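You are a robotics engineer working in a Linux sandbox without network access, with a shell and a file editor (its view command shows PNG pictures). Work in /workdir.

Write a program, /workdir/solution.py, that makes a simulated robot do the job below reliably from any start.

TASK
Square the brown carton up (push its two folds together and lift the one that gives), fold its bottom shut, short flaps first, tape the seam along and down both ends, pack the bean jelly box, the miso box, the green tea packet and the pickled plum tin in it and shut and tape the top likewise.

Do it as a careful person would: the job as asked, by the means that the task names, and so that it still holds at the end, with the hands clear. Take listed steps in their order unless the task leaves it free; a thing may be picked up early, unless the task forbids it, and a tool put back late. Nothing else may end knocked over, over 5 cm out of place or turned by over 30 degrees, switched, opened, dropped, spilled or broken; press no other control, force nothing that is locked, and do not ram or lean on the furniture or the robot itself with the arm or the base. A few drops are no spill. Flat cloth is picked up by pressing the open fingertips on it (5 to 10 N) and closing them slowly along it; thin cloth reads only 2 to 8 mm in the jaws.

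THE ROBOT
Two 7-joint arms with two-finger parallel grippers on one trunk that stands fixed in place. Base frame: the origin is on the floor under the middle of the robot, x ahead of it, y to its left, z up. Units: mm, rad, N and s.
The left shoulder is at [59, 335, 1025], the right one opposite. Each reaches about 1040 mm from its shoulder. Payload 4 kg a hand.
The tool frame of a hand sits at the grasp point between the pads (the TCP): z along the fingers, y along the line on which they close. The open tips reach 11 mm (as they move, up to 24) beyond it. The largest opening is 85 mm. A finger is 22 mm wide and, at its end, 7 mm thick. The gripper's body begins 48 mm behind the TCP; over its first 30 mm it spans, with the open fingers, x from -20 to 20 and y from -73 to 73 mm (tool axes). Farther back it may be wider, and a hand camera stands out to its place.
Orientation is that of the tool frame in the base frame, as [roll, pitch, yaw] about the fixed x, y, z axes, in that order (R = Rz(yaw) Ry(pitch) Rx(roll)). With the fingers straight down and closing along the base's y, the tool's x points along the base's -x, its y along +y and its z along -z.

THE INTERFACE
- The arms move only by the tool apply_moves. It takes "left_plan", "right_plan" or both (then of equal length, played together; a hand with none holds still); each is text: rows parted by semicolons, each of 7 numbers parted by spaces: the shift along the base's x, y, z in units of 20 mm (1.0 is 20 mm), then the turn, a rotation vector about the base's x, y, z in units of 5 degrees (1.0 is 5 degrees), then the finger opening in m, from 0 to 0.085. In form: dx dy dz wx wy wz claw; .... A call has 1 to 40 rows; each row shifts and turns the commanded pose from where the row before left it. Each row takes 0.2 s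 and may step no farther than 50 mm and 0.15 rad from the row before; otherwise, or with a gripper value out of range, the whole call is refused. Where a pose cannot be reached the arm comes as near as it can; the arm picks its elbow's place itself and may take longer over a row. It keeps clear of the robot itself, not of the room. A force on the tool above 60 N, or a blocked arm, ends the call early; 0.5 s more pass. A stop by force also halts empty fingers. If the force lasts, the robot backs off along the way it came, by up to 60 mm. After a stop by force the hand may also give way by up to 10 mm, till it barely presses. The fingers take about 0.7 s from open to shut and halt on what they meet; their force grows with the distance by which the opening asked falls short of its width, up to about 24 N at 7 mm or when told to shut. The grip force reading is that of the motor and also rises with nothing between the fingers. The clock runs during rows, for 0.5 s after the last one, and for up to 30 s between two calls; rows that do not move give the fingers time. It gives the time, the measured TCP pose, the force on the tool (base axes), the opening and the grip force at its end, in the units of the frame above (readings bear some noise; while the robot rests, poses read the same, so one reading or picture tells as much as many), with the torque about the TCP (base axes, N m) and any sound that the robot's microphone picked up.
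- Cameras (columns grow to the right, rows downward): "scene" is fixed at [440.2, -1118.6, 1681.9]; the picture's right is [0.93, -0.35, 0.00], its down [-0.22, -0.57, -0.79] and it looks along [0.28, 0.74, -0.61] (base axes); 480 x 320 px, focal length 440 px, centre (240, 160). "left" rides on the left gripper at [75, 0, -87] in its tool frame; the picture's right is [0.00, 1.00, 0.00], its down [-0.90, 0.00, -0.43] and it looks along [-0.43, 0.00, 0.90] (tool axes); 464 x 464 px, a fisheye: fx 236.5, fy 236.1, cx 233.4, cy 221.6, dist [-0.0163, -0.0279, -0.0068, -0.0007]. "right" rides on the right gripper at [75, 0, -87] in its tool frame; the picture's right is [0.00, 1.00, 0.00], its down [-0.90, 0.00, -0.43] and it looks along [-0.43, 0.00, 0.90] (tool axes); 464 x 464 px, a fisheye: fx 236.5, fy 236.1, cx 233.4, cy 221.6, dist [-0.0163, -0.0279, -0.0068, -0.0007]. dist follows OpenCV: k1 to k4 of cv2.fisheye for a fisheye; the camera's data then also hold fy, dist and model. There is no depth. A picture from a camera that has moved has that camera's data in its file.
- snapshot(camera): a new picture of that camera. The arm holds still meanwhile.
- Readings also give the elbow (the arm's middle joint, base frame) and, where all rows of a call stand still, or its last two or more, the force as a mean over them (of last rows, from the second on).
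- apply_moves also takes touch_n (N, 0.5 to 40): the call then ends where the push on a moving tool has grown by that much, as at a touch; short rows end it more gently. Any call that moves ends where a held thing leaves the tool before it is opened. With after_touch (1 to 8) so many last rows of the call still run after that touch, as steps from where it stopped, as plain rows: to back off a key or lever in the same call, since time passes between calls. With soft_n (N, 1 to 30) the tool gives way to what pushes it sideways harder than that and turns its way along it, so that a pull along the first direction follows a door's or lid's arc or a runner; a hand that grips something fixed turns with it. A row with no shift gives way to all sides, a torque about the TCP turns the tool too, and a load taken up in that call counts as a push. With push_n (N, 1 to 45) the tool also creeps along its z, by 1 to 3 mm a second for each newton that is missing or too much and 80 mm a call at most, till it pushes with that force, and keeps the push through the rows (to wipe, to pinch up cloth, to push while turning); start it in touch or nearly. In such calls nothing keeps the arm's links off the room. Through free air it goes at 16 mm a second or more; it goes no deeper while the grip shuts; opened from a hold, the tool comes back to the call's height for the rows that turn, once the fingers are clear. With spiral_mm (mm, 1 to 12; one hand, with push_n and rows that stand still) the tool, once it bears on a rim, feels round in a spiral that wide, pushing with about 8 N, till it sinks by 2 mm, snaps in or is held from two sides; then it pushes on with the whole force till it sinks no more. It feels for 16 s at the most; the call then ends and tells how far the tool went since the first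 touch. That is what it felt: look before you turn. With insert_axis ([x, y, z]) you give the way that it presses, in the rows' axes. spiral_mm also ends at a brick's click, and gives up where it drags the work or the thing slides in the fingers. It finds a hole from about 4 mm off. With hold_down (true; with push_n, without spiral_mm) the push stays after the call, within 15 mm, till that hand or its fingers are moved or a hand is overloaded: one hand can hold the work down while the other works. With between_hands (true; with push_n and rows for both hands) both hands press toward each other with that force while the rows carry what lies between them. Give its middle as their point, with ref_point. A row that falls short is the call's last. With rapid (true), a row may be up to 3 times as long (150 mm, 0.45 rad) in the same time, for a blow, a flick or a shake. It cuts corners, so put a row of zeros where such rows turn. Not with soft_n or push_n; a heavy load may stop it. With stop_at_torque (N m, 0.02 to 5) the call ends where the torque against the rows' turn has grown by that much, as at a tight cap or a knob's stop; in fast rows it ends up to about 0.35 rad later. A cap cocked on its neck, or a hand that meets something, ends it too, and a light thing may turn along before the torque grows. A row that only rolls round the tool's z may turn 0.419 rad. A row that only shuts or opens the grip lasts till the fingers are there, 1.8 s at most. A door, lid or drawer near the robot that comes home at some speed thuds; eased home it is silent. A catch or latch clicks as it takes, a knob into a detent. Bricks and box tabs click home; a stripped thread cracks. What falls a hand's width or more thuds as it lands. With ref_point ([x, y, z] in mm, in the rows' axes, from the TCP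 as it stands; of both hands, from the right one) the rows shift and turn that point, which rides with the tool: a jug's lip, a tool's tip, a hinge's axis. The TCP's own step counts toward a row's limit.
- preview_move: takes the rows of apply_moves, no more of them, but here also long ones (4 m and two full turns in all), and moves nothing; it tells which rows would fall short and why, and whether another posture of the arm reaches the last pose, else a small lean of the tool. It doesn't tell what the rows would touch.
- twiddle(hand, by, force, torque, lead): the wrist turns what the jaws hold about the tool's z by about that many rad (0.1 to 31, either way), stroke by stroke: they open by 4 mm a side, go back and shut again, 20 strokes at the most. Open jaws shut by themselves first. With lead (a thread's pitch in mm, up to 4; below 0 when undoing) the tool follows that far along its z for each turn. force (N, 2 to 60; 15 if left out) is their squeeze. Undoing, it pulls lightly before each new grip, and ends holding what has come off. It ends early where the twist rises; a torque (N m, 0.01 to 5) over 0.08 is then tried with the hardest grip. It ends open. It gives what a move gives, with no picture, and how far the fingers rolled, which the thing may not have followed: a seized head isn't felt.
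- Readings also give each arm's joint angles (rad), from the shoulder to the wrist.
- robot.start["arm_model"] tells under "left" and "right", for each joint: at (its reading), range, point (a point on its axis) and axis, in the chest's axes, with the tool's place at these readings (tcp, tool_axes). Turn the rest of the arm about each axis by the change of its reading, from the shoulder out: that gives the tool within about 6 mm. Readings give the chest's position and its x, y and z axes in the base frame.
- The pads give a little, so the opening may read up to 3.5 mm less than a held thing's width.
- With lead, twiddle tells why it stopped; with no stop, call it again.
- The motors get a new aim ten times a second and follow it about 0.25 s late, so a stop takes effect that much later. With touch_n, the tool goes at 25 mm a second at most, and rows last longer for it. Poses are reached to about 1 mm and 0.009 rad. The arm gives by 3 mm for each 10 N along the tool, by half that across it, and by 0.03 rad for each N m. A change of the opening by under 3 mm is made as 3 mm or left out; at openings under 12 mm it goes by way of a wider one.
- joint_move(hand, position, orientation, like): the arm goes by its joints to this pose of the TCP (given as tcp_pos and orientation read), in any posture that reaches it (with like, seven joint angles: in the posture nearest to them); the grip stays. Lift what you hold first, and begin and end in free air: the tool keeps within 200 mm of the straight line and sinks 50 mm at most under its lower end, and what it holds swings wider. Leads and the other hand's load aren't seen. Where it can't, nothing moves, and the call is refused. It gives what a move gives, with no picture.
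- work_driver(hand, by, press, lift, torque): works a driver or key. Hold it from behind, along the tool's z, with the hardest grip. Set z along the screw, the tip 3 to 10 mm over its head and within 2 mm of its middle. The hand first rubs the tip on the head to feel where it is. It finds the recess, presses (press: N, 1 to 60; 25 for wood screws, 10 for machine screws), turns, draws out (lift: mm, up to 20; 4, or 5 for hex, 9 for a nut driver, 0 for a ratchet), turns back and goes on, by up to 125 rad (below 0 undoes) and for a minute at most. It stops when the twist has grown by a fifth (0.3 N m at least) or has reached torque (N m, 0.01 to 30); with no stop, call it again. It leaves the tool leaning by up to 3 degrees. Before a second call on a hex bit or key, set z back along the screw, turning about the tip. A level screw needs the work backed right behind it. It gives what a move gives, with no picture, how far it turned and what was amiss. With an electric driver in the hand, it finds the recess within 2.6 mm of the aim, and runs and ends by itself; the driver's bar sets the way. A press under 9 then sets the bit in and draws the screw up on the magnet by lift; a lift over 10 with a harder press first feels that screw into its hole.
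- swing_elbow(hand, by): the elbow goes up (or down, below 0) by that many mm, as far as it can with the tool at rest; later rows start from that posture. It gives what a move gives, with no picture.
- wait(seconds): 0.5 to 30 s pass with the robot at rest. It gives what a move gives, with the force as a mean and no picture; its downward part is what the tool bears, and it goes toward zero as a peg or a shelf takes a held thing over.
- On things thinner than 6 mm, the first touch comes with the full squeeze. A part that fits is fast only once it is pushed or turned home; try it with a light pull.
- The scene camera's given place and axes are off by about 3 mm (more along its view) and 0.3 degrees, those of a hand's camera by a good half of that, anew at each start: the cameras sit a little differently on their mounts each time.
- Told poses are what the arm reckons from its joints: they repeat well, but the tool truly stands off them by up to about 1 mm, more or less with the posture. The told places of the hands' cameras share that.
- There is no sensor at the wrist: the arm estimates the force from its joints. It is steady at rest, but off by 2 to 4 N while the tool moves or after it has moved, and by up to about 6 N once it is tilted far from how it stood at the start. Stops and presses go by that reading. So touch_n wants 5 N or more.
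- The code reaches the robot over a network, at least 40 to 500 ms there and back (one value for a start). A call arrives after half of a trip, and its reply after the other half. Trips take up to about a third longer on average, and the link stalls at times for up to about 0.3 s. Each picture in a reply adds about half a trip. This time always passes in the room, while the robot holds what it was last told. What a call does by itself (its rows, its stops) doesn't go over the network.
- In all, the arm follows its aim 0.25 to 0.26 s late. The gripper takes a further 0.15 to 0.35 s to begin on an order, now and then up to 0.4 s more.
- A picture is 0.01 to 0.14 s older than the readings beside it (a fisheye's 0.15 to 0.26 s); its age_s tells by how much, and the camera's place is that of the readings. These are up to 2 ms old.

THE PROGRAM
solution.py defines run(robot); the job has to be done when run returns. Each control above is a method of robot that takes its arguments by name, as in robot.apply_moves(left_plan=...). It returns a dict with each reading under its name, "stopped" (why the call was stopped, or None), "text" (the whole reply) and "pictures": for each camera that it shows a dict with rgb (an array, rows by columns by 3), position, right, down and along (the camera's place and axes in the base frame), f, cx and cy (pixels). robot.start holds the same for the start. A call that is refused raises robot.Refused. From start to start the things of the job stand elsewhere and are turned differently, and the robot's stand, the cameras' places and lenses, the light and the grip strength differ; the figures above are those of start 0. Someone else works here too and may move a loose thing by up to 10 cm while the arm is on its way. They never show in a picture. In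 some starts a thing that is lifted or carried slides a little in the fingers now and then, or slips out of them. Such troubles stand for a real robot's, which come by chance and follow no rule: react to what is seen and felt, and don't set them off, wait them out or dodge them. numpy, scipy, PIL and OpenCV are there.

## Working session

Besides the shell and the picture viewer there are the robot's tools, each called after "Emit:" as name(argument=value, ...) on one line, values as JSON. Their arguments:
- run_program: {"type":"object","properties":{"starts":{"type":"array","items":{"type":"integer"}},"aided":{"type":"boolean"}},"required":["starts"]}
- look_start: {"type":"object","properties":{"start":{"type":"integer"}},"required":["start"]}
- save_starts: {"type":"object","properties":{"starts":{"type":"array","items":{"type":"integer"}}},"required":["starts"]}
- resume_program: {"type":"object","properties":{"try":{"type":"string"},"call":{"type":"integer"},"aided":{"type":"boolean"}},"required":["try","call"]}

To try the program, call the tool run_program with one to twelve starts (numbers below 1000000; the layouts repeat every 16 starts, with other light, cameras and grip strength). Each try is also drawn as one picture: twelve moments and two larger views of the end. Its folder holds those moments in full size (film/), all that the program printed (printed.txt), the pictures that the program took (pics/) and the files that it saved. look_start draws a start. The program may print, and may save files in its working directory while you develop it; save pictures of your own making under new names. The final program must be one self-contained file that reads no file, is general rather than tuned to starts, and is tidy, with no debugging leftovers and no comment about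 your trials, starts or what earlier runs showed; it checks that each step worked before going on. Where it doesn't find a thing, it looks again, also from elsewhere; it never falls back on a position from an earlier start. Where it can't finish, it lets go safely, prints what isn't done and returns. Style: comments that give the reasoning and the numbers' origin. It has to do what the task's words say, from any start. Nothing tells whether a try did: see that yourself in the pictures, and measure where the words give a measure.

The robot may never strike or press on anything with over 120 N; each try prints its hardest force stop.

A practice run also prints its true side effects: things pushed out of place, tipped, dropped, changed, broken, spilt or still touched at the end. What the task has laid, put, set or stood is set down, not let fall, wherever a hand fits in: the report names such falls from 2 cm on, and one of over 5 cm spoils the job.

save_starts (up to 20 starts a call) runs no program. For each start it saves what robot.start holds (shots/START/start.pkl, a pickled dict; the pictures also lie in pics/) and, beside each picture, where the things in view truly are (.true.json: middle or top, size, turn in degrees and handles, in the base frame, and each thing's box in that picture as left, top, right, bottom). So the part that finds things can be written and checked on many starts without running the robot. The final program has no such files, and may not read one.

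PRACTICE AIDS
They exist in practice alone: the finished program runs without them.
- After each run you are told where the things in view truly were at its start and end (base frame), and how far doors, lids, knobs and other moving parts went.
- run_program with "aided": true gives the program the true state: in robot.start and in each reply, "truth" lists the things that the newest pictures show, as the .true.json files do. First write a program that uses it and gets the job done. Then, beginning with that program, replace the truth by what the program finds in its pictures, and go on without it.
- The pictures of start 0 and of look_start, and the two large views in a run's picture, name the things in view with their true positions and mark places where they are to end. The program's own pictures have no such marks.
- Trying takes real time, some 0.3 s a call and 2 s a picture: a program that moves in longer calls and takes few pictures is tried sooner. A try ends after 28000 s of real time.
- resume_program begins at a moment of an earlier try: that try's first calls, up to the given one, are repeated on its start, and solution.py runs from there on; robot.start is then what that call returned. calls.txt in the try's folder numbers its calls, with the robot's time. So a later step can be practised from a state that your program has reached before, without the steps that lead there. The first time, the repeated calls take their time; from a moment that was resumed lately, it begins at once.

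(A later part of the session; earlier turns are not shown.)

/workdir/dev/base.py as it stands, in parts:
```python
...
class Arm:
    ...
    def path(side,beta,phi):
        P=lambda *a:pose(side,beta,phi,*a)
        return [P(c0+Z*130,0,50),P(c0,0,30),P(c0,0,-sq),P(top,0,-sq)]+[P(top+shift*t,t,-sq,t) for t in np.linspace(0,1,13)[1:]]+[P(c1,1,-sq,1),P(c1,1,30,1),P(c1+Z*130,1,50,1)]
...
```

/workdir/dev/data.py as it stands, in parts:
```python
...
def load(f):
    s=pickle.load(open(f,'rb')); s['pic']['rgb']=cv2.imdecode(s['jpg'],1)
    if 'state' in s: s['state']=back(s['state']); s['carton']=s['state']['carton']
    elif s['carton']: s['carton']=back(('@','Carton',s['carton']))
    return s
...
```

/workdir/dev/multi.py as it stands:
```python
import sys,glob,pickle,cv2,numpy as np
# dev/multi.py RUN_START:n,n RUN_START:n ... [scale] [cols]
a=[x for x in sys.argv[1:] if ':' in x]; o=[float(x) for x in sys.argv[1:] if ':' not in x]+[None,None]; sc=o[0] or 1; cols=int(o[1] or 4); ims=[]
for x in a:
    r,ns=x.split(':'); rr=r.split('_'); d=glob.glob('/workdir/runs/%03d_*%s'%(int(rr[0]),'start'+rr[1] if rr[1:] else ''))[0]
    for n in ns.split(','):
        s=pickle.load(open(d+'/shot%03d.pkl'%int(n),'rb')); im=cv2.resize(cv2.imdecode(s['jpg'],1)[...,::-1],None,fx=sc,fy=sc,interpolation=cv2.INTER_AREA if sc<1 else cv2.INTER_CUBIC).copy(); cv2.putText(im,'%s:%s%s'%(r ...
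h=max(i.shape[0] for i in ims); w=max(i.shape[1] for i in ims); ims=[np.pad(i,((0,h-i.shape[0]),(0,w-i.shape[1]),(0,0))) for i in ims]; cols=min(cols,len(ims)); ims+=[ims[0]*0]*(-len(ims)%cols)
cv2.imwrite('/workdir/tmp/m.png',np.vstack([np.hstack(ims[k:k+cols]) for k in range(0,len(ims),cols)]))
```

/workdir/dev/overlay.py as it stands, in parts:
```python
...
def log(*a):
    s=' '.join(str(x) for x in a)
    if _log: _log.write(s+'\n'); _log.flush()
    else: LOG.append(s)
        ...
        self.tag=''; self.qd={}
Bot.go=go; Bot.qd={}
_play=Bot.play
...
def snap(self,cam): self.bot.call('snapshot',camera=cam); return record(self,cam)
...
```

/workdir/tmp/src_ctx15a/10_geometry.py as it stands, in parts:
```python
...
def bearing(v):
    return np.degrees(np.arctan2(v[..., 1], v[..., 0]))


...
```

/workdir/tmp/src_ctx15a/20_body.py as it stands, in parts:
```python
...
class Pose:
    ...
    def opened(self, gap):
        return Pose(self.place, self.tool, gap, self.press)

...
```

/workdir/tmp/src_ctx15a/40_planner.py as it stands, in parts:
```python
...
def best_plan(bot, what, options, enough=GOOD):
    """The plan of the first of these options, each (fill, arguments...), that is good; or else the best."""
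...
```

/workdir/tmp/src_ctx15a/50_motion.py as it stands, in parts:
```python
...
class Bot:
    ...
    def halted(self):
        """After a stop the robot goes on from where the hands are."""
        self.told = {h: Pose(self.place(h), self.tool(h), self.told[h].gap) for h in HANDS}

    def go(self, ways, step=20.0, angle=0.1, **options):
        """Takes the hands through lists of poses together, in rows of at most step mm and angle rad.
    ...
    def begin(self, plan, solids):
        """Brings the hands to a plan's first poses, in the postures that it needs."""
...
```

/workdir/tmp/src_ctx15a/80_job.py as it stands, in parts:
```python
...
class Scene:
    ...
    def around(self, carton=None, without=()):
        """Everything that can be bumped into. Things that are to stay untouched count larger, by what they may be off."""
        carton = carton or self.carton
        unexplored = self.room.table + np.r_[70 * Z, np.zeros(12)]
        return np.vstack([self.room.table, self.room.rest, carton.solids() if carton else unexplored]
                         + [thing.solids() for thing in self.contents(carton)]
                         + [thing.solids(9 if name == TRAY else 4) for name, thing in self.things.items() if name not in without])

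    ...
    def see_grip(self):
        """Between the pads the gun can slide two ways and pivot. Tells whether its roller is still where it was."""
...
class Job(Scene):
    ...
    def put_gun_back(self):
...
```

```bash
cd /workdir; for s in 507 509; do echo "#### $s"; awk -v a=5 -v b=6 '/^==/{k=$2} k>=a&&k<=b' runs/072_start$s/log.txt | sed -E 's/[0-9.>-]*>[0-9.>-]*//g' | grep -v unconv | cut -c1-210 | tail -n +12 | head -30; done; sed -n 1,143p src/20_body.py
```

```text
#### 507
   86   321 over      L e[0 0 0] F[-3  0  0] g85  C[-3 -1  0] 
   87   326 catch+spa L e[-1 -1  1] F[-2 -1  5] g85  C[7 0 0] 
   91   337 fold      R e[0 0 1] F[ 1  0 -2] g0  C[-14  89   0] 
   92   339 press     R e[0 0 0] F[ 0 -1  1] g0  
   93   342 withdraw  L e[0 0 1] F[-3  0  1] g85  
== 6 fold its last flap  call 93  t=342
 plan fold a long flap =1.00 1.00 1s ['l az95 ln41']
   !!see_carton carton call 99 moved 0mm 0deg err [-25 -51   0] 18deg skew 88.7/92.5 flaps [[0, 0, 0, 0], [90, 94, 0, 94]]/[[-1, 0, 0, 0], [1, 68, 1, 80]] 0.46/67/11.6
  102   362 fold      L e[ 0 -1  1] F[-2  0  2] g0  fl[78, 67] 
  103   363 press     L e[-1  0  0] F[-3 -1  2] g0  C[-4 -5  0] 
  104   367 turn      L e[ 3 -1 15] F[ 3 -3 25] g0  C[-7 26 12] 
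  105   370 spread+ho L e[ 9  3 25] F[ 7  0 40] g63  C[-16 -46  20] 
   !!see_carton carton call 108 moved 0mm 0deg err [ 16 -45 -14] 14deg skew 88.7/91.8 flaps [[0, 0, 0, 0], [90, 90, 90, 90]]/[[2, 0, -4, 0], [0, 68, 3, 76]] 0.36/24/11.9
#### 509
  101   311 catch+spa L e[0 0 1] F[ 0 -1  5] g85  
  105   322 fold      R e[ 3 -2 17] F[ -4 -11  17] g0  C[-13  32   0] fl[36, 5, 7] 
  106   323 press     R e[ 3 -3 20] F[ -8 -13  22] g0  C[-1  7 -1] 
  107   326 withdraw  L e[-1  0  0] F[-1 -1  3] g85  C[-7 12  1] 
== 6 fold its last flap  call 107  t=326
 plan fold a long flap =1.00 1.00 1s ['l az92 ln39']
   !!see_carton carton call 112 moved 0mm 0deg err [-25 -50   0] 12deg skew 88.8/91.9 flaps [[0, 0, 0, 0], [90, 94, 0, 94]]/[[-2, 0, 1, 0], [16, 74, 0, 86]] 0.50/74/13.2
  115   342 fold      L e[0 1 0] F[ 1  2 -1] g0  fl[16, 86, 73] 
  116   343 press     L e[0 0 0] F[1 2 0] g0  
  117   347 turn      L e[0 1 0] F[1 0 1] g0  C[ -1 -55   0] 
  118   351 spread+ho L e[-1  0  2] F[0 0 6] g62  C[  4 -29   0] 
   !!see_carton carton call 121 moved 0mm 0deg err [ 12 -30   0] 40deg skew 88.8/92.2 flaps [[0, 0, 0, 0], [90, 90, 90, 90]]/[[0, 0, 1, 0], [16, 73, 1, 99]] 0.51/71/22.7


# ---------------------------------------------------------------------------------------
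# The robot's body, as balls: rows of x, y, z, radius, and the room that is wanted round it.
# ---------------------------------------------------------------------------------------

TIP_WIDTH, TIP_THICK = 22.0, 7.3
WRIST = 310.0               # from the wrist's centre to the TCP, by the arm model
REACH = (245.0, 728.0)      # from the shoulder to the wrist's centre, at the elbow's two limits
BENT = 0.42                 # a wrist that is bent by this much (rad) is well clear of straight


def tip_reach(gap):
    """How far the tips stand beyond the TCP: 11 mm when open, 23.5 when shut, on an arc."""
    return np.interp(gap, [0, 20, 40, 60, 85], [23.5, 23.3, 22, 18.5, 11])


# Tool frame. The camera's outer face (x = 96) and the box opposite (x = -52.5) were measured
# by touch, the rest in pictures of the hand.
HAND_BODY = np.array(
    [(0, y, -64, 19, 10) for y in (-18, 0, 18)]
    + [(0, 0, -102, 34, 14), (0, 0, -130, 38, 16), (0, 0, -165, 44, 20), (56, 0, -112, 17, 14)]
    + [(x, y, z, 9, 10) for x, z in ((70, -90), (87, -91), (87, -107)) for y in (-12, 12)]
    + [(-42, y, z, 10.5, 10) for y in (-15, 15) for z in (-93, -110)]
    + [(x, y, -152, 24, 14) for x, y in ((58, -34), (58, 0), (58, 34), (28, -28), (28, 28))]
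    + [(0, 0, z, 47, 25) for z in (-205, -250)], float)


def hand_balls(gap):
    """The hand at an opening. The tips' balls are mere points, as tips are meant to touch."""
    end, pad = tip_reach(gap), gap / 2 + TIP_THICK / 2
    crank = np.interp(gap, [0, 40, 60, 85], [39, 18, 8, -7])    # the linkage's first link, 32 mm long
    knuckle, knuckle_z = 30.6 + 31.7 * cosd(crank), -83.5 + 31.7 * sind(crank)
    joint, joint_z = gap / 2 + 25, end - 51
    finger = [(7.3, pad, end - 3.7, 0, 3.6), (7.3, pad, end - 15, 2, 3.6), (7.3, pad + 1, end - 28, 4, 3.6),
              (6, pad + 7, end - 40, 8, 5), (7, joint, joint_z, 7, 7),
              (7, (joint + knuckle) / 2, (joint_z + knuckle_z) / 2, 7, 8), (7, knuckle, knuckle_z, 7, 8)]
    both = [(sx * x, sy * y, z, r, room) for x, y, z, r, room in finger for sx in (-1, 1) for sy in (-1, 1)]
    return np.vstack([both, HAND_BODY])


# The links: (from joint, to joint, share of the way, radius, room). The elbow wants the most
# room, since the robot picks its place itself and may differ a little from the plan.
LINKS = np.array([(1, 3, 0.4, 52, 25), (1, 3, 0.6, 48, 30), (1, 3, 0.8, 52, 40), (1, 3, 1.0, 64, 45),
                  (3, 5, 0.3, 50, 40), (3, 5, 0.55, 48, 35), (3, 5, 0.8, 48, 30), (3, 5, 1.0, 55, 30)])


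class Arm:
    """One arm's kinematics, for many postures at once."""

    def __init__(self, start, hand):
        model = start["arm_model"][hand]
        chest = np.array(start["chest position"], float)
        axes = Rotation.from_matrix(np.array(start["chest axes"], float).T).as_matrix()
        self.at = np.array(model["at"])
        self.low, self.high = np.array(model["range"]).T
        self.points = np.array(model["point"]) @ axes.T + chest
        self.axes = unit(np.array(model["axis"]) @ axes.T)
        self.tcp = axes @ np.array(model["tcp"]) + chest
        self.tool = axes @ Rotation.from_matrix(np.array(model["tool_axes"]).T).as_matrix()
        self.shoulder = self.points[1]
        self.load = np.zeros((0, 5))    # what the hand holds, as balls in the tool frame

    def forward(self, q):
        """The TCP, the tool's axes, and a point on and the direction of each joint's axis."""
        spins = turn(self.axes, np.degrees(q - self.at))
        spin, shift = np.tile(np.eye(3), (len(q), 1, 1)), np.zeros((len(q), 3))
        points, axes = np.empty((2, len(q), 7, 3))
        for i in range(7):
            points[:, i], axes[:, i] = spin @ self.points[i] + shift, spin @ self.axes[i]
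            spin = spin @ spins[:, i]
            shift = points[:, i] - spin @ self.points[i]
        return spin @ self.tcp + shift, spin @ self.tool, points, axes

    def track(self, q, place, tool, rounds, damping=1e-4):
        """Goes to a pose with the least joint motion, as the robot does in its rows.

        Gives the postures, what is left of the error (mm; a rad counts as 300), and the joints' places.
        """
        for left in range(rounds, -1, -1):
            now, axes, points, joint_axes = self.forward(q)
            spin = tool @ flip(axes)
            skew = (spin - flip(spin))[:, [2, 0, 1], [1, 2, 0]] / 2
            angle = np.arctan2(norm(skew), (np.trace(spin, axis1=1, axis2=2) - 1) / 2)
            error = np.hstack([(place - now) / 1000, 0.3 * skew * col(angle / (norm(skew) + 1e-9))])
            if not left:
                return q, norm(error) * 1000, points
            jac = np.concatenate([np.cross(joint_axes, now[:, None] - points) / 1000, joint_axes * 0.3], 2)
            step = apply(jac, np.linalg.solve(flip(jac) @ jac + damping * np.eye(6), col(error))[..., 0])
            q = q + step * np.minimum(1, 0.6 / (np.abs(step).max(1, keepdims=True) + 1e-9))

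    def stretch(self, place, tool):
        """How well a pose lies within reach: 1 is comfortable, 0 is at the limit."""
        span = norm(place - WRIST * tool[..., 2] - self.shoulder)
        return np.minimum((REACH[1] - span) / 30, (span - REACH[0]) / 40)

    def ease(self, q, through=False):
        """The same for the joints' limits and the straight postures, which the robot doesn't like to pass."""
        limits = np.delete(np.minimum(q - self.low, self.high - q), 3, 1) / (0.4, 0.3, 0.4, 0.4, 0.2, 0.5)
        return np.min([limits.min(1), np.abs(q[:, 5]) / 0.3 + through, q[:, 1] / 0.15, q[:, 3] / 0.15], 0)

    @staticmethod
    def elbow_rise(points):
        """How far the elbow stands above the line from shoulder to wrist. joint_move shuns less than 35 mm."""
        line, upper = unit(points[:, 5] - points[:, 1]), points[:, 3] - points[:, 1]
        return upper[:, 2] - line[:, 2] * dot(upper, line)

    def spare(self, points, place):
        """The torque (N m) that the shoulder has left. With the arm's masses (kg) put at the elbow, the wrist
        and the TCP, it sags from 34 on; that takes the tape gun's 0.4 kg at the end of a nearly level arm.
        """
        elbow, wrist, tcp = points[:, 3] - self.shoulder, points[:, 5] - self.shoulder, place - self.shoulder
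        return 34 - 9.81e-3 * dot(2.0 * elbow + 1.9 * wrist + (1.5 if len(self.load) else 1.1) * tcp, unit(level(elbow)))

    def hand(self, gap):
        return np.vstack([hand_balls(gap), self.load])

    @staticmethod
    def links(points):
        a, b = LINKS[:, :2].astype(int).T
        return points[:, a] + (points[:, b] - points[:, a]) * LINKS[:, 2:3]

    def body(self, q, gap):
        """The centres of all balls for each posture (links first), and their radius and room."""
        place, tool, points, _ = self.forward(q)
        hand = self.hand(gap)
        centres = np.concatenate([self.links(points), place[:, None] + hand[:, :3] @ flip(tool)], 1)
        return centres, np.vstack([LINKS[:, 3:], hand[:, 3:]])

    def balls(self, q, gap):
        """One posture, as rows of x, y, z, radius."""
        centres, sizes = self.body(q[None], gap)
        return np.hstack([centres[0], sizes[:, :1]])


def aim(azimuth, lean, roll=0):
    """Tool axes for a hand that leans from upright toward an azimuth.

    With no roll the fingers close along a level line and the camera is on the upper side.
    """
    upright = np.column_stack([-X, Y, -Z])
    return turn(Z, azimuth) @ turn(Y, lean) @ upright @ turn(Z, roll)
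```

```bash
cd /workdir; cat tmp/q2.py; python3 tmp/q2.py 2>&1 | tail -50 | cut -c1-150;  grep -hE "^ +[0-9]+ +[0-9]+ press " runs/072_*/log.txt runs/067_*/log.txt runs/065_*/log.txt | grep -oE "e\[[^]]*\]" | awk '{gsub(/[e\[\]]/," "); print $3}' | sort -n | uniq -c | tr '\n' ';'
```

```text
import sys,glob,pickle,re; sys.path.insert(0,'/workdir/dev')
from mock import *
for d in sorted(glob.glob('runs/072_start*')+glob.glob('runs/065_start*')):
    L=open(d+'/log.txt').read().split('\n')
    for i,l in enumerate(L):
        if re.match(r' +\d+ +\d+ start ',l):
            n=int(l.split()[0])
            try: s=pickle.load(open(d+'/shot%03d.pkl'%(n-1),'rb'))
            except: continue
            nx=min([int(f[-7:-4]) for f in glob.glob(d+'/shot*') if int(f[-7:-4])>n],default=None)
            if not nx: continue
            e=pickle.load(open(d+'/shot%03d.pkl'%nx,'rb'))
            if 'G' not in globals(): G,r=make(0,99); arm=G['Arm'](r.start,'right')
            def sw(q):
                p=arm.forward(q[None])[2][0]; ln=G['unit'](p[5]-p[1]); u=p[3]-p[1]; side=G['unit'](np.cross(ln,G['Z'])); up=np.cross(side,ln); return np.degrees(np.arctan2(u@side,u@up))
            print(d[-3:],int(d[-3:])%16,n,np.round(s['q']['right'],1).tolist(),'sw %.0f'%sw(s['q']['right']),'->',np.round(e['q']['right'],1).tolist(),'sw %.0f'%sw(e['q']['right']))
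496 0 140 [-0.5, 0.7, -0.5, 1.2, -0.7, 0.9, -1.8] sw 21 -> [-0.0, 0.2, -1.3, 2.1, -1.6, -0.8, -1.2] sw 14
496 0 383 [-0.7, 1.0, -1.0, 1.3, 0.0, 0.7, -2.2] sw 49 -> [1.0, 0.2, -0.2, 2.2, -1.4, -0.7, -1.5] sw 3
499 3 144 [-1.1, 1.0, -0.6, 0.7, -0.3, 1.8, -1.3] sw 33 -> [-2.5, 0.3, -0.8, 1.9, -0.4, 1.9, 0.0] sw 13
499 3 377 [-1.0, 1.1, -0.5, 0.6, -0.3, 1.8, -1.3] sw 30 -> [-2.7, 0.7, -0.7, 2.1, -0.2, 1.5, 0.6] sw 25
499 3 443 [-1.0, 1.1, -0.5, 0.6, -0.3, 1.8, -1.3] sw 27 -> [-2.6, 0.6, -0.5, 2.2, -0.2, 1.5, 0.7] sw 17
499 3 507 [-1.0, 1.1, -0.3, 0.6, -0.5, 1.8, -1.2] sw 20 -> [-2.1, 0.3, -0.3, 2.0, -0.5, 1.6, 0.2] sw 7
500 4 144 [0.1, 0.9, 0.4, 0.8, 2.0, -1.3, 1.3] sw -15 -> [2.4, 0.6, 1.6, 2.1, 0.8, -0.1, 2.8] sw -45
500 4 195 [-0.3, 1.1, -1.3, 0.8, -2.7, -1.1, 0.7] sw 67 -> [0.7, 0.1, -0.5, 2.0, -1.9, -0.6, -0.8] sw 4
500 4 431 [-0.2, 1.1, -0.8, 0.8, -0.1, 1.0, -2.1] sw 44 -> [1.4, 0.5, -0.1, 2.2, -1.2, -1.0, -1.6] sw 3
500 4 496 [-0.2, 1.1, -0.8, 0.8, -0.1, 1.0, -2.1] sw 43 -> [1.5, 0.6, -0.1, 2.2, -1.2, -1.1, -1.7] sw 3
500 4 563 [-0.1, 1.0, -0.4, 0.8, 2.6, -1.0, 1.2] sw 20 -> [1.1, 0.6, -0.5, 2.2, 2.0, 1.2, 1.6] sw 15
500 4 628 [-0.2, 1.1, -0.7, 0.7, -0.2, 1.0, -2.1] sw 37 -> [1.4, 0.5, -0.1, 2.2, -1.2, -1.0, -1.6] sw 3
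504 8 160 [-1.2, 1.1, -1.2, 0.8, 0.1, 1.8, -1.5] sw 62 -> [-2.7, 1.1, -1.8, 1.7, -0.0, 1.9, -0.8] sw 80
504 8 414 [-1.0, 1.0, -0.5, 0.9, -0.4, 1.7, -1.2] sw 24 -> [-2.3, 0.3, -0.5, 2.0, -0.3, 1.7, 0.3] sw 9
505 9 129 [-0.6, 0.8, -0.6, 1.3, -0.6, 0.8, -1.8] sw 25 -> [0.0, 0.2, -1.2, 2.1, -1.5, -0.8, -1.3] sw 13
505 9 362 [-0.8, 0.9, -1.0, 1.4, -0.1, 0.6, -2.2] sw 45 -> [1.0, 0.2, -0.2, 2.1, -1.5, -0.7, -1.5] sw 3
506 10 135 [0.2, 1.1, -1.1, 0.7, -2.5, -0.8, 0.4] sw 58 -> [1.1, 0.6, -0.4, 1.3, -1.8, -0.8, -0.8] sw 17
506 10 382 [0.4, 1.0, 0.1, 0.8, -1.1, 0.9, -1.9] sw -6 -> [1.2, 0.6, -0.2, 1.5, -1.5, -0.6, -1.2] sw 7
507 11 136 [0.3, 1.1, -1.0, 0.7, -2.3, -0.7, 0.2] sw 54 -> [0.4, 1.0, -1.1, 0.4, -2.3, -1.0, 0.2] sw 57
507 11 180 [0.3, 1.1, -1.1, 0.7, -2.2, -0.8, 0.2] sw 60 -> [0.4, 1.0, -1.2, 0.5, -2.2, -1.0, 0.2] sw 62
507 11 222 [0.3, 1.1, -1.0, 0.7, -2.3, -0.7, 0.2] sw 53 -> [0.4, 1.0, -1.0, 0.5, -2.4, -1.0, 0.2] sw 54
507 11 264 [0.3, 1.1, -1.1, 0.7, -2.2, -0.8, 0.2] sw 59 -> [0.4, 1.0, -1.1, 0.4, -2.3, -1.0, 0.2] sw 60
509 13 146 [0.1, 1.2, -1.3, 0.7, -2.4, -0.8, 0.3] sw 70 -> [0.2, 1.1, -1.3, 0.5, -2.4, -1.0, 0.3] sw 70
509 13 190 [0.2, 1.1, -1.4, 0.7, -2.1, -0.9, 0.2] sw 71 -> [0.3, 1.0, -1.4, 0.5, -2.2, -1.1, 0.2] sw 72
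509 13 232 [0.1, 1.2, -1.3, 0.7, -2.3, -0.9, 0.3] sw 71 -> [0.2, 1.0, -1.3, 0.5, -2.4, -1.1, 0.3] sw 71
509 13 274 [0.1, 1.2, -1.4, 0.8, -2.3, -0.8, 0.3] sw 72 -> [0.2, 1.0, -1.4, 0.6, -2.3, -1.0, 0.2] sw 73
511 15 168 [-0.7, 0.8, -0.8, 1.3, 2.6, -0.7, 1.3] sw 36 -> [-0.2, 0.2, -1.4, 2.2, 1.8, 0.7, 1.7] sw 13
511 15 411 [-0.4, 0.8, -0.3, 1.2, 2.5, -0.9, 1.3] sw 15 -> [0.9, 0.2, -0.3, 2.1, 1.5, 0.7, 1.8] sw 5
      3 0;      8 9;     17 10;     16 11;      9 12;      7 13;      1 20;
```

```bash
cd /workdir; python3 - <<'E'
import sys; sys.path.insert(0,'dev')
from sub import *
help(sub)
E
cat dev/sub.py; for s in 500 499; do echo "#### $s"; awk -v a=17 -v b=17 '/^==/{k=$2} k>=a&&k<=b' runs/072_start$s/log.txt | sed -E 's/[0-9.>-]*>[0-9.>-]*//g' | grep -v unconv | cut -c1-150 | sed -n '1,62p' | tail -n +9 | awk '/FAILED/{print; exit} {print}' | tail -28; done; echo; awk -v a=17 -v b=17 '/^==/{k=$2} k>=a&&k<=b' runs/072_start496/log.txt | cut -c1-150 | tail -18
```

```text
Help on function sub in module sub:

sub(f, a, b, n=1)

def sub(f,a,b,n=1):
    f=f if '/' in f else __import__('glob').glob('/workdir/src/%s*'%f)[0]
    s=open(f).read(); assert s.count(a)>=1,(f,a[:80]); open(f,'w').write(s.replace(a,b) if n==0 else s.replace(a,b,n))
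def span(f,a,z,b):
    """replace from the start of a up to (not including) z"""
    f=f if '/' in f else __import__('glob').glob('/workdir/src/%s*'%f)[0]
    s=open(f).read(); i=s.index(a); j=s.index(z,i+1) if z else len(s); open(f,'w').write(s[:i]+b+s[j:])
#### 500
  441  1066           R e[1 0 5] F[2 0 2] g22  rip | hardest press of base trunk or arm so far: 54 N
  442  1068           R e[ 1 -1  5] F[1 0 1] g22  hardest press of base trunk or arm so far: 54 N
  443  1069           R e[ 1 -1  4] F[1 0 1] g22  rip | hardest press of base trunk or arm so far: 54 N
  444  1071           R e[1 0 4] F[2 0 2] g22  rip | hardest press of base trunk or arm so far: 54 N
  445  1073           R e[1 0 4] F[0 0 2] g22  hardest press of base trunk or arm so far: 54 N
  446  1074           R e[1 0 4] F[ 1 -1  1] g22  rip | hardest press of base trunk or arm so far: 54 N
  447  1077 make way  L e[0 1 0] F[ 0 -1  1] g0  hardest press of base trunk or arm so far: 54 N
  448  1079 brace     L e[ 1  0 11] F[-4  3 19] g0  hardest press of base trunk or arm so far: 54 N
  449  1080           R e[1 0 4] F[ 1 -1  3] g22  rip | hardest press of base trunk or arm so far: 54 N
  450  1082           R e[2 0 4] F[ 1 -1  3] g22  hardest press of base trunk or arm so far: 54 N
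  451  1084           R e[1 0 5] F[ 0 -1  3] g22  rip | hardest press of base trunk or arm so far: 54 N
  452  1086           R e[1 0 4] F[ 2 -1  2] g22  rip | hardest press of base trunk or arm so far: 54 N
  453  1087           R e[1 1 4] F[ 2 -2  3] g22  rip | hardest press of base trunk or arm so far: 54 N
  454  1089           R e[0 0 3] F[-1 -2  3] g23  rip | hardest press of base trunk or arm so far: 54 N
  455  1090           R e[2 0 3] F[ 1 -1  2] g23  rip | hardest press of base trunk or arm so far: 54 N
  456  1092           R e[1 0 3] F[ 1 -1  2] g23  rip | hardest press of base trunk or arm so far: 54 N
  457  1094 round     R e[-1  1  1] F[-1 -1 -6] g22  hardest press of base trunk or arm so far: 54 N
  458  1095           R e[-3  3  0] F[-6  2 -7] g23  rip | hardest press of base trunk or arm so far: 54 N
  459  1096           R e[-3  3  1] F[-6  2 -7] g23  hardest press of base trunk or arm so far: 54 N
  460  1097           R e[-3  3  0] F[-6  2 -5] g23  rip | hardest press of base trunk or arm so far: 54 N
  461  1098           R e[-3  3  2] F[-5  0 -5] g23  hardest press of base trunk or arm so far: 54 N
  462  1098           R e[-4  3  0] F[-5  2 -6] g23  hardest press of base trunk or arm so far: 54 N
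  463  1099           R e[-3  3  1] F[-6  1 -5] g23  hardest press of base trunk or arm so far: 54 N
  464  1100           R e[-4  3  1] F[-6  2 -5] g23  rip | hardest press of base trunk or arm so far: 54 N
  465  1101           R e[-3  4  1] F[-6  2 -5] g23  hardest press of base trunk or arm so far: 54 N
  466  1102           R e[-3  4  1] F[-6  1 -5] g23  snap rip | hardest press of base trunk or arm so far: 54 N
  467  1103           R e[0 1 1] F[-1 -1 -6] g22  snap rip | hardest press of base trunk or arm so far: 54 N
FAILED 17 tape the top call 467 Trouble('the tape did not stick all along the seam') 
#### 499
  384   954 over      R e[0 0 1] F[ 1  0 -3] g22  
  385   955           R e[1 0 2] F[1 0 1] g22  rip
  386   956           R e[1 0 4] F[1 0 7] g22  
  387   957           R e[ 1 -1  4] F[ 3 -2  8] g22  
  388   959           R e[ 1 -1  4] F[ 3 -1  7] g22  rip
  389   960           R e[ 1 -1  5] F[ 3 -2  6] g22  
  390   962           R e[ 1 -1  4] F[1 0 6] g22  rip
  391   964           R e[ 1 -1  4] F[ 3 -1  6] g22  rip
  392   965           R e[ 1 -2  4] F[ 2 -2  7] g22  
  393   968 make way  L e[0 0 0] F[ 1  1 -3] g0  
  394   970 brace     L e[ 1 -1 12] F[0 6 6] g0  
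  395   972           R e[ 0 -1  4] F[ 1 -1  7] g22  rip
  396   974           R e[ 1 -1  4] F[ 2 -1  7] g22  rip
  397   976           R e[ 1 -1  4] F[ 3 -2  7] g22  rip
  398   978           R e[ 1 -1  4] F[ 1 -1  7] g22  rip
  399   980           R e[ 1 -1  3] F[ 1 -2  5] g22  rip
  400   981           R e[1 0 4] F[ 1 -3  5] g22  rip
  401   983           R e[1 0 4] F[ 1 -1  5] g22  
  402   984           R e[0 0 3] F[ 1 -2  4] g22  rip
  403   986 round     R e[ 0 -1  1] F[ 0 -2 -5] g22  C[3 0 0] rip rip
  405   988           R e[-3  1  1] F[-8  2 -4] g23  
  406   989           R e[-3  0  1] F[-9  2 -3] g24  rip
  407   990           R e[-3  1  1] F[-10   3  -2] g24  
  408   991           R e[-3  0  1] F[-8  2 -2] g24  
  409   992           R e[-3  0  1] F[-8  2 -3] g24  rip
  411   993           R e[-3 -1  1] F[-8  2 -2] g24  
  412   994           R e[-3  0  1] F[-8  0 -3] g24  snap rip
FAILED 17 tape the top call 413 Trouble('the tape did not stick all along the seam') 

  407   983           R e[ 2 -2  4] F[ 1 -1  6] g22  rip
  408   984           R e[ 1 -2  4] F[ 2 -2  2] g22  rip
  409   986 round     R e[ 1 -1 -1] F[ 0  0 -4] g22  
      joints of right off plan by 0.28 [1.25, 0.63, -0.15, 2.21, -1.25, -1.19, -1.71] [1.46, 0.6, 0.13, 2.21, -1.28, -1.03, -1.72]
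  410   988           R e[-2  2  0] F[-6  6 -4] g22  rip
  411   988           R e[-3  3 -1] F[-6  6 -4] g22  
  412   989           R e[-3  3  0] F[-5  4 -4] g22  
  413   990           R e[-3  3  0] F[-6  5 -2] g22  rip
  414   991           R e[-3  3  0] F[-3  5 -3] g22  
  415   992           R e[-4  3  0] F[-5  5 -3] g22  
  416   993           R e[-4  3  0] F[-4  4 -4] g22  
  417   993           R e[-4  3  1] F[-4  4 -6] g22  rip
  418   994           R e[-4  3  0] F[-4  4 -4] g22  
  419   998 cut       R e[-3  2 -1] F[-5  5 -8] g22  snap
      joints of right off plan by 0.29 [0.94, 0.43, -0.18, 2.3, -0.97, -0.84, -1.92] [1.22, 0.43, 0.11, 2.28, -1.03, -0.77, -1.94]
      joints of right off plan by 0.33 [0.99, 0.22, -0.19, 2.15, -1.41, -0.66, -1.53] [1.28, 0.21, 0.14, 2.15, -1.45, -0.59, -1.51]
  421  1003 let go    R e[ 1 -1  0] F[-1  2 -5] g22 L e[-1  1  0] F[ 1  2 -1] g0  
      joints of right off plan by 0.33 [1.0, 0.22, -0.19, 2.16, -1.4, -0.66, -1.53] [1.28, 0.21, 0.14, 2.15, -1.45, -0.59, -1.51]
```

```bash
cd /workdir; ls runs/072_start500/shot4[2-7]*; cat > tmp/mkstate.py <<'E'
import pickle,sys,glob
# mkstate.py RUNDIR shot step call
d='/workdir/runs/'+sys.argv[1]; sh=pickle.load(open(d+'/shot%03d.pkl'%int(sys.argv[2]),'rb')); st=pickle.load(open(d+'/state02.pkl','rb'))
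sh['state']['_n']=int(sys.argv[4]); pickle.dump((int(sys.argv[3]),sh['state'],st[2]),open(d+'/state40.pkl','wb'))
E
python3 tmp/mkstate.py 072_start500 430 17 467
cat > tmp/x_look.py <<'E'

def xt(self):
    b=self.bot; b.halted(); far=self.carton.axes[:,0]; b.told['left']=b.told['left'].opened(0); b.told['right']=b.told['right'].opened(0)
    T=snap(self,'scene'); snap(self,'right'); log(T.get('red tape gun')); self.see_grip()
    b.go({'right':[b.told['right']-far*30,b.told['right']-far*50+Z*100]}); b.go({'left':[b.told['left']+Z*100]}); self.busy=set()
    self.put_gun_back()
    for hand,az in (('left',bearing(-far)),('right',bearing(-far))):
        try:
            s=self.around(); b.begin(best_plan(b,'look',[(plan_look,b,hand,self.carton.centre-far*113,s,85,(170,240),(az-25,az+25),(45,80))]),s); snap(self,hand); break
        except NoWay: pass
Job.tape=xt
E
python3 dev/build.py --resume 72_500 40 --last 17 --extra tmp/x_look.py
```

```text
runs/072_start500/shot422.pkl
runs/072_start500/shot430.pkl
runs/072_start500/shot468.pkl
runs/072_start500/shot473.pkl
runs/072_start500/shot478.pkl
runs/072_start500/shot479.pkl
072_start500 call 467
```

Emit:
resume_program(try="072_start500", call=467, aided=true)

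```text
start 500: the program ran to its end; ended at 1108 s after 4 calls; force stops 0; side effects: carton back top is still touched; tape gun is still touched; picture: runs/076_start500/film.png
truly, at the start (base frame, mm): brown carton middle [657.0, -30.0, 742.0], turned -94.0 degrees; bean jelly box middle [741.0, 260.0, 758.0], turned -91.0 degrees; brown carton inside top [613.0, -27.0, 818.0], turned -94.0 degrees; miso box middle [663.0, 301.0, 764.0], turned -91.0 degrees; green tea packet middle [581.0, 302.0, 762.0], turned -91.0 degrees; pickled plum tin middle [618.0, 206.0, 765.0], turned -91.0 degrees; green tray middle [659.0, 261.0, 747.0], turned -91.0 degrees; brown carton back bottom flap middle [558.0, -173.0, 751.0], turned to 0.0 degrees (shut 90.0, open 0.0); brown carton front bottom flap middle [569.0, -23.0, 742.0], turned to 0.0 degrees (shut 90.0, open 0.0); brown carton back wall middle [647.0, -179.0, 751.0], turned to 178.0 degrees (shut 90.0, open 0.0); brown carton left bottom flap middle [575.0, 11.0, 748.0], turned to 0.0 degrees (shut 90.0, open 0.0); brown carton left wall middle [660.0, 5.0, 748.0], turned to 2.0 degrees (shut 90.0, open 0.0); brown carton back top flap middle [735.0, -186.0, 751.0], turned to 0.0 degrees (shut 90.0, open 0.0)
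truly, at the end (base frame, mm): brown carton middle [583.0, -69.0, 792.0], turned 154.0 degrees; bean jelly box middle [650.0, -17.0, 761.0], turned 155.0 degrees; brown carton inside top [617.0, 0.0, 748.0], turned 154.0 degrees; miso box middle [561.0, 28.0, 767.0], turned -26.0 degrees; green tea packet middle [561.0, 29.0, 805.0], turned -27.0 degrees; pickled plum tin middle [654.0, -17.0, 796.0], turned -119.0 degrees; brown carton back top flap middle [628.0, 38.0, 843.0], turned to 90.3 degrees (shut 90.0, open 0.0); brown carton back wall middle [645.0, 72.0, 792.0], turned to 92.6 degrees (shut 90.0, open 0.0); red tape gun middle [340.0, 143.0, 1068.0], turned -29.0 degrees; brown carton right top flap middle [549.0, 36.0, 839.0], turned to 90.0 degrees (shut 90.0, open 0.0); brown carton front top flap middle [600.0, -34.0, 843.0], turned to 90.2 degrees (shut 90.0, open 0.0); brown carton right wall middle [514.0, 51.0, 792.0], turned to 87.4 degrees (shut 90.0, open 0.0); brown carton left top flap middle [680.0, -32.0, 839.0], turned to 90.0 degrees (shut 90.0, open 0.0); brown carton back bottom flap middle [628.0, 38.0, 742.0], turned to 90.0 degrees (shut 90.0, open 0.0); brown carton front bottom flap middle [600.0, -34.0, 742.0], turned to 90.0 degrees (shut 90.0, open 0.0); brown carton left bottom flap middle [680.0, -32.0, 745.0], turned to 89.7 degrees (shut 90.0, open 0.0)
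truly, parts that move: brown carton back bottom flap turns from 90 (shut) to 0 (open) degrees: 0 at the start, 0 to 90.5 on the way, 90 at the end; brown carton front bottom flap turns from 90 (shut) to 0 (open) degrees: 0 at the start, -0.1 to 90.3 on the way, 90 at the end; brown carton back wall turns from 90 (shut) to 0 (open) degrees: 178 at the start, 45 to 178 on the way, 92.6 at the end; brown carton left bottom flap turns from 90 (shut) to 0 (open) degrees: 0 at the start, -0.3 to 116.5 on the way, 89.7 at the end; brown carton left wall turns from 90 (shut) to 0 (open) degrees: 2 at the start, 2 to 135 on the way, 87.4 at the end; brown carton back top flap turns from 90 (shut) to 0 (open) degrees: 0 at the start, -0.9 to 90.3 on the way, 90.3 at the end; brown carton left top flap turns from 90 (shut) to 0 (open) degrees: 0 at the start, -1.1 to 101.9 on the way, 90 at the end; brown carton front top flap turns from 90 (shut) to 0 (open) degrees: 0 at the start, 0 to 90.3 on the way, 90.2 at the end
```

```bash
cd /workdir; cat runs/076_start500/log.txt | cut -c1-250; ls runs/076_start500/shot*
```

```text
== 17 tape the top  call 467  t=1103
{'name': 'red tape gun', 'centre': [386.0, 120.0, 967.0], 'size': [307.0, 125.0, 58.0], 'yaw': -29.0, 'tilt': 90, 'foot_top_z': [823.0, 1111.0], 'handles': [[312.0, 161.0, 1011.0]]}
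   grip call 470 place [-55.2 -18.    4.2] slant 54 stayed False centre err [ 2.  3. -6.]
FAILED 17 tape the top call 471 AttributeError("'Bot' object has no attribute 'tag'")                                                                                                                                                                     
  File "solution.py", line 2428, in drift
    fl=[int(t['now']) for t in b.last.get('truth',[]) if 'flap' in t['name'] and 3<t.get('now',0)<89] if b.tag in('fold','edge') else ''
                                                                                                         ^^^^^
AttributeError: 'Bot' object has no attribute 'tag'

CRASH                                                                                                                                                   ~~~~~^^^^^^
  File "solution.py", line 2428, in drift
    fl=[int(t['now']) for t in b.last.get('truth',[]) if 'flap' in t['name'] and 3<t.get('now',0)<89] if b.tag in('fold','edge') else ''
                                                                                                         ^^^^^
AttributeError: 'Bot' object has no attribute 'tag'

runs/076_start500/shot468.pkl
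runs/076_start500/shot469.pkl
runs/076_start500/shot470.pkl
```

```bash
cd /workdir; sed -i 's/^Bot.go=go; Bot.qd={}/Bot.go=go; Bot.qd={}; Bot.tag=""/' dev/overlay.py; python3 dev/build.py --resume 72_500 40 --last 17 --extra tmp/x_look.py; for s in 496 499 500 504 505 506 511; do echo "# $s"; awk '/^==/{k=$2} (k==7||k==8||k==17||k==18)&&/grip call|FAILED|cut /{print k,$0}' runs/072_start$s/log.txt | cut -c1-120; done | head -90
```

```text
072_start500 call 467
# 496
7    grip call 135 place [-52.4 -18.    2. ] slant 54 stayed False centre err [ 2.  1. -3.]
7    grip call 139 place [-50.4 -18.   -0.6] slant 52 stayed True centre err [ 0.  0. -1.]
7   176   426 cut       R e[-3  3  0] F[-4  3 -7] g22  snap
8    grip call 179 place [-52.2 -18.    0.2] slant 54 stayed True centre err [ 2.  2. -2.]
8    grip call 187 place [-53.1 -18.   -0. ] slant 50 stayed False centre err [ 2.  1. -2.]
8    grip call 189 place [-52.6 -18.   -1. ] slant 49 stayed True centre err [ 1.  1. -2.]
17    grip call 376 place [-51.8 -18.    0.3] slant 51 stayed False centre err [ 2.  1. -1.]
17    grip call 382 place [-51.1 -18.   -2.1] slant 51 stayed True centre err [ 0.  1. -1.]
17   419   998 cut       R e[-3  2 -1] F[-5  5 -8] g22  snap
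18    grip call 422 place [-53.2 -18.    0.8] slant 53 stayed False centre err [ 2.  2. -2.]
18    grip call 432 place [-53.5 -18.    1.1] slant 50 stayed False centre err [ 2.  2. -3.]
18    grip call 434 place [-52.9 -18.   -0.9] slant 50 stayed True centre err [ 1.  2. -2.]
# 499
7    grip call 139 place [-52.9 -18.   -0.8] slant 50 stayed False centre err [ 0.  1. -1.]
7    grip call 143 place [-50.5 -18.   -5.4] slant 48 stayed True centre err [-2.  0.  3.]
7   180   455 cut       R e[-4  1 -1] F[-3  0 -6] g22  snap
8    grip call 183 place [-53.7 -18.   -4.4] slant 50 stayed False centre err [0. 2. 1.]
8    grip call 190 place [-53.5 -18.   -1.9] slant 48 stayed False centre err [ 0.  1. -1.]
8    grip call 192 place [-54.  -18.    0.2] slant 49 stayed True centre err [ 0.  1. -1.]
17    grip call 370 place [-50.2 -18.   -2.3] slant 50 stayed False centre err [-1.  1. -1.]
17    grip call 376 place [-48.5 -18.   -5.5] slant 49 stayed True centre err [-2.  0.  2.]
17 FAILED 17 tape the top call 413 Trouble('the tape did not stick all along the seam') 
17    grip call 414 place [-52.4 -18.   -1.4] slant 53 stayed False centre err [ 0.  2. -1.]
17    grip call 418 place [-51.4 -18.   -1.3] slant 51 stayed False centre err [-0.  1. -2.]
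17    grip call 420 place [-51.5 -18.   -1.3] slant 51 stayed True centre err [ 0.  1. -2.]
17    grip call 435 place [-51.6 -18.   -0. ] slant 53 stayed False centre err [ 0.  1. -1.]
17    grip call 440 place [-51.3 -18.   -1.4] slant 46 stayed False centre err [-1.  1.  1.]
17    grip call 442 place [-49.8 -18.   -3.5] slant 46 stayed True centre err [-2.  1.  2.]
17 FAILED 17 tape the top call 479 Trouble('the tape did not stick all along the seam') 
17    grip call 480 place [-51.2 -18.   -2.8] slant 48 stayed False centre err [-1.  2.  1.]
17    grip call 484 place [-51.1 -18.   -1.4] slant 47 stayed False centre err [-1.  0. -0.]
17    grip call 486 place [-51.4 -18.   -1. ] slant 47 stayed True centre err [-0.  1. -0.]
17    grip call 501 place [-50.9 -18.   -1.9] slant 49 stayed False centre err [-1.  0. -1.]
17    grip call 506 place [-50.3 -18.   -5.7] slant 48 stayed True centre err [-2.  0.  2.]
17   543  1217 cut       R e[-1  1  4] F[-1  1 10] g36  
17   544  1219 cut again R e[-1  0  3] F[ 0  1 10] g38  
17 FAILED 17 tape the top call 545 Trouble('the blade did not cut the tape') 
17 PRINT As I went to tape the top: the blade did not cut the tape.
17    grip call 546 place [-53.  -18.    0.1] slant 71 stayed False centre err [-1.  1.  0.]
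17    grip call 549 place [-57.9 -18.   -2.8] slant 53 stayed False centre err [-1.  0. -1.]
17    grip call 551 place [-58.3 -18.   -2.6] slant 53 stayed True centre err [-0.  0. -2.]
17 FAILED 17 tape the top call 565 Slipped('it slipped out of the fingers') 
# 500
7    grip call 132 place [-49.8 -18.   -1.3] slant 50 stayed False centre err [-1.  1. -0.]
7    grip call 143 place [-52.2 -18.    1. ] slant 50 stayed True centre err [-0.  0. -4.]
7 FAILED 7 tape the bottom call 167 Stopped('a move was stopped: out of reach') 
7    grip call 168 place [-52.1 -18.    1.4] slant 51 stayed True centre err [-0.  1. -4.]
7    grip call 176 place [-50.7 -18.   -2.2] slant 50 stayed True centre err [-2. -0. -0.]
7    grip call 191 place [-51.4 -18.   -2.6] slant 48 stayed False centre err [-2.  0. -0.]
7    grip call 194 place [-54.5 -18.    4.1] slant 50 stayed True centre err [ 1.  1. -5.]
7   231   552 cut       R e[-4  1  0] F[-4  2 -7] g23  snap | hardest press of base trunk or arm so far: 54 N
8    grip call 234 place [-54.3 -18.    1.5] slant 52 stayed False centre err [ 1.  1. -4.]
8    grip call 240 place [-51.9 -18.   -5. ] slant 49 stayed True centre err [-2. -0.  1.]
17    grip call 422 place [-50.5 -18.   -3.8] slant 50 stayed False centre err [-1.  1.  1.]
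17    grip call 430 place [-52.  -18.   -0.5] slant 51 stayed True centre err [-1.  1. -3.]
17 FAILED 17 tape the top call 467 Trouble('the tape did not stick all along the seam') 
17    grip call 468 place [-55.1 -18.    3.5] slant 54 stayed False centre err [ 1.  1. -5.]
17    grip call 473 place [-52.4 -18.   -3.2] slant 52 stayed True centre err [-0.  0. -0.]
17    grip call 488 place [-51.3 -18.   -2.3] slant 49 stayed False centre err [-1.  1. -0.]
17    grip call 495 place [-52.6 -18.   -1.7] slant 49 stayed True centre err [-1.  1. -2.]
17 FAILED 17 tape the top call 532 Trouble('the tape did not stick all along the seam') 
17    grip call 533 place [-54.  -18.    2.9] slant 53 stayed False centre err [ 1.  2. -3.]
17    grip call 539 place [-53.3 -18.   -1.9] slant 49 stayed False centre err [-1.  1.  0.]
17    grip call 541 place [-53.6 -18.   -1.6] slant 50 stayed True centre err [-1.  0. -0.]
17    grip call 556 place [-52.4 -18.   -1.5] slant 49 stayed False centre err [ 0.  1. -0.]
17    grip call 562 place [-51.7 -18.   -0.1] slant 49 stayed True centre err [-1.  0. -3.]
17 FAILED 17 tape the top call 599 Trouble('the tape did not stick all along the seam') 
17    grip call 600 place [-55.7 -18.    3.7] slant 54 stayed False centre err [ 1.  1. -5.]
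17    grip call 606 place [-54.3 -18.   -3.2] slant 51 stayed False centre err [-1.  0. -0.]
17    grip call 608 place [-53.8 -18.   -3.3] slant 50 stayed True centre err [-1.  1. -1.]
17    grip call 623 place [-50.5 -18.   -2.2] slant 48 stayed False centre err [-2.  1. -0.]
17    grip call 627 place [-53.4 -18.    2.5] slant 50 stayed True centre err [ 1. -0. -5.]
17 FAILED 17 tape the top call 664 Trouble('the tape did not stick all along the seam') 
17    grip call 666 place [-53.5 -18.    4.2] slant 52 stayed False centre err [ 1.  2. -5.]
17    grip call 672 place [-51.8 -18.   -1.6] slant 50 stayed True centre err [-0.  1. -1.]
# 504
7    grip call 154 place [-52.1 -18.    1.9] slant 51 stayed False centre err [ 1. -1. -3.]
7    grip call 159 place [-50.5 -18.   -2.4] slant 49 stayed True centre err [1. 0. 3.]
7   196   489 cut       R e[-2 -1  0] F[-2  0 -5] g23  snap
8    grip call 199 place [-53.2 -18.    0.8] slant 54 stayed False centre err [ 3.  2. -1.]
8    grip call 205 place [-52.5 -18.    1.2] slant 51 stayed False centre err [ 1. -1. -2.]
8    grip call 207 place [-52.9 -18.    2.8] slant 52 stayed True centre err [ 2. -0. -3.]
17    grip call 408 place [-51.8 -18.   -1.3] slant 49 stayed False centre err [ 1. -0. -1.]
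17    grip call 413 place [-50.9 -18.   -3.3] slant 48 stayed True centre err [ 1. -0.  4.]
17   450  1066 cut       R e[-2  1 -1] F[-5  0 -4] g23  snap
18    grip call 453 place [-53.4 -18.   -1.1] slant 51 stayed False centre err [2. 2. 1.]
18    grip call 459 place [-53.7 -18.    1.6] slant 49 stayed False centre err [ 2. -1. -2.]
18    grip call 461 place [-53.4 -18.    0.5] slant 49 stayed True centre err [ 2. -0.  0.]
# 505
```

Emit:
resume_program(try="072_start500", call=467, aided=true)

```text
start 500: the program ran to its end; ended at 1147 s after 22 calls; force stops 0; side effects: none; picture: runs/077_start500/film.png
truly, at the start (base frame, mm): brown carton middle [657.0, -30.0, 742.0], turned -94.0 degrees; bean jelly box middle [741.0, 260.0, 758.0], turned -91.0 degrees; brown carton inside top [613.0, -27.0, 818.0], turned -94.0 degrees; miso box middle [663.0, 301.0, 764.0], turned -91.0 degrees; green tea packet middle [581.0, 302.0, 762.0], turned -91.0 degrees; pickled plum tin middle [618.0, 206.0, 765.0], turned -91.0 degrees; green tray middle [659.0, 261.0, 747.0], turned -91.0 degrees; brown carton back bottom flap middle [558.0, -173.0, 751.0], turned to 0.0 degrees (shut 90.0, open 0.0); brown carton front bottom flap middle [569.0, -23.0, 742.0], turned to 0.0 degrees (shut 90.0, open 0.0); brown carton back wall middle [647.0, -179.0, 751.0], turned to 178.0 degrees (shut 90.0, open 0.0); brown carton left bottom flap middle [575.0, 11.0, 748.0], turned to 0.0 degrees (shut 90.0, open 0.0); brown carton left wall middle [660.0, 5.0, 748.0], turned to 2.0 degrees (shut 90.0, open 0.0); brown carton back top flap middle [735.0, -186.0, 751.0], turned to 0.0 degrees (shut 90.0, open 0.0)
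truly, at the end (base frame, mm): brown carton middle [583.0, -69.0, 792.0], turned 154.0 degrees; brown carton right top flap middle [549.0, 35.0, 839.0], turned to 90.0 degrees (shut 90.0, open 0.0); brown carton right wall middle [514.0, 51.0, 792.0], turned to 87.4 degrees (shut 90.0, open 0.0); red tape gun middle [699.0, -430.0, 769.0], turned -6.0 degrees; brown carton back top flap middle [628.0, 38.0, 843.0], turned to 90.3 degrees (shut 90.0, open 0.0); brown carton back wall middle [645.0, 72.0, 792.0], turned to 92.6 degrees (shut 90.0, open 0.0); brown carton front top flap middle [600.0, -34.0, 843.0], turned to 90.2 degrees (shut 90.0, open 0.0); brown carton front bottom flap middle [600.0, -34.0, 742.0], turned to 90.0 degrees (shut 90.0, open 0.0); brown carton left top flap middle [680.0, -32.0, 839.0], turned to 90.0 degrees (shut 90.0, open 0.0); green tray middle [659.0, 261.0, 747.0], turned -91.0 degrees; brown carton left wall middle [715.0, -47.0, 792.0], turned to 87.4 degrees (shut 90.0, open 0.0); yellow t-shirt middle [886.0, -608.0, 772.0], its own corners (two of the hem, then the upper outer ends) [[879.0, -529.0, 741.0], [888.0, -601.0, 741.0], [786.0, -657.0, 741.0], [961.0, -553.0, 741.0]], the middle of its top edge [861.0, -692.0, 745.0], 20% lying open
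truly, parts that move: brown carton back bottom flap turns from 90 (shut) to 0 (open) degrees: 0 at the start, 0 to 0 on the way, 0 at the end; brown carton front bottom flap turns from 90 (shut) to 0 (open) degrees: 0 at the start, 0 to 90 on the way, 90 at the end; brown carton back wall turns from 90 (shut) to 0 (open) degrees: 178 at the start, 92.6 to 178 on the way, 92.6 at the end; brown carton left bottom flap turns from 90 (shut) to 0 (open) degrees: 0 at the start, 0 to 0 on the way, 0 at the end; brown carton left wall turns from 90 (shut) to 0 (open) degrees: 2 at the start, 2 to 87.4 on the way, 87.4 at the end; brown carton back top flap turns from 90 (shut) to 0 (open) degrees: 0 at the start, 0 to 90.3 on the way, 90.3 at the end; brown carton right top flap turns from 90 (shut) to 0 (open) degrees: 90 at the start, 90 to 90 on the way, 90 at the end; brown carton front top flap turns from 90 (shut) to 0 (open) degrees: 90.2 at the start, 90.2 to 90.2 on the way, 90.2 at the end
```

```bash
cd /workdir; cat runs/077_start500/log.txt | cut -c1-200; ls runs/077_start500/shot*
```

```text
== 17 tape the top  call 467  t=1103
{'name': 'red tape gun', 'centre': [386.0, 120.0, 967.0], 'size': [307.0, 125.0, 58.0], 'yaw': -29.0, 'tilt': 90, 'foot_top_z': [823.0, 1111.0], 'handles': [[312.0, 161.0, 1011.0]]}
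   grip call 470 place [-55.1 -18.    4.1] slant 54 stayed False centre err [ 2.  3. -5.]
  471  1108           R e[0 0 0] F[-1  0 -7] g22  snap | hardest press of base trunk or arm so far: 54 N
  472  1110           L e[ -1   0 -11] F[-1 -1  1] g0  hardest press of base trunk or arm so far: 54 N
   grip call 473 place [-54.3 -18.    3.1] slant 54 stayed True centre err [ 2.  1. -5.]
 plan put the tape gun back =1.00 1.00 1s ['r az172 ln35']
   grip call 481 place [-51.4 -18.   -3.7] slant 51 stayed True centre err [-2.  0. -1.]
  482  1135           R e[ 0  0 -1] F[ 0 -3 -4] g22  hardest press of base trunk or arm so far: 54 N
  483  1136           R e[0 0 1] F[-1 -2 -2] g22  hardest press of base trunk or arm so far: 54 N
  484  1138           R e[0 0 0] F[ 0 -2 -1] g50  hardest press of base trunk or arm so far: 54 N
  485  1140           R e[0 0 1] F[ 0 -1 -2] g50  hardest press of base trunk or arm so far: 54 N
 plan look =1.00 1.00 0s ['l az130 ln47']
  487  1143           L e[1 0 1] F[ 1 -1  1] g85  hardest press of base trunk or arm so far: 54 N
PRINT The carton is packed, and taped shut at both ends.
== END call 489 t=1146 {'rip': 0, 'snap': 1}
runs/077_start500/shot468.pkl
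runs/077_start500/shot469.pkl
runs/077_start500/shot470.pkl
runs/077_start500/shot473.pkl
runs/077_start500/shot481.pkl
runs/077_start500/shot486.pkl
runs/077_start500/shot489.pkl
```

```bash
cd /workdir; python3 dev/multi.py 77_500:489,469 1.8 2
```

```text
(no output)
```

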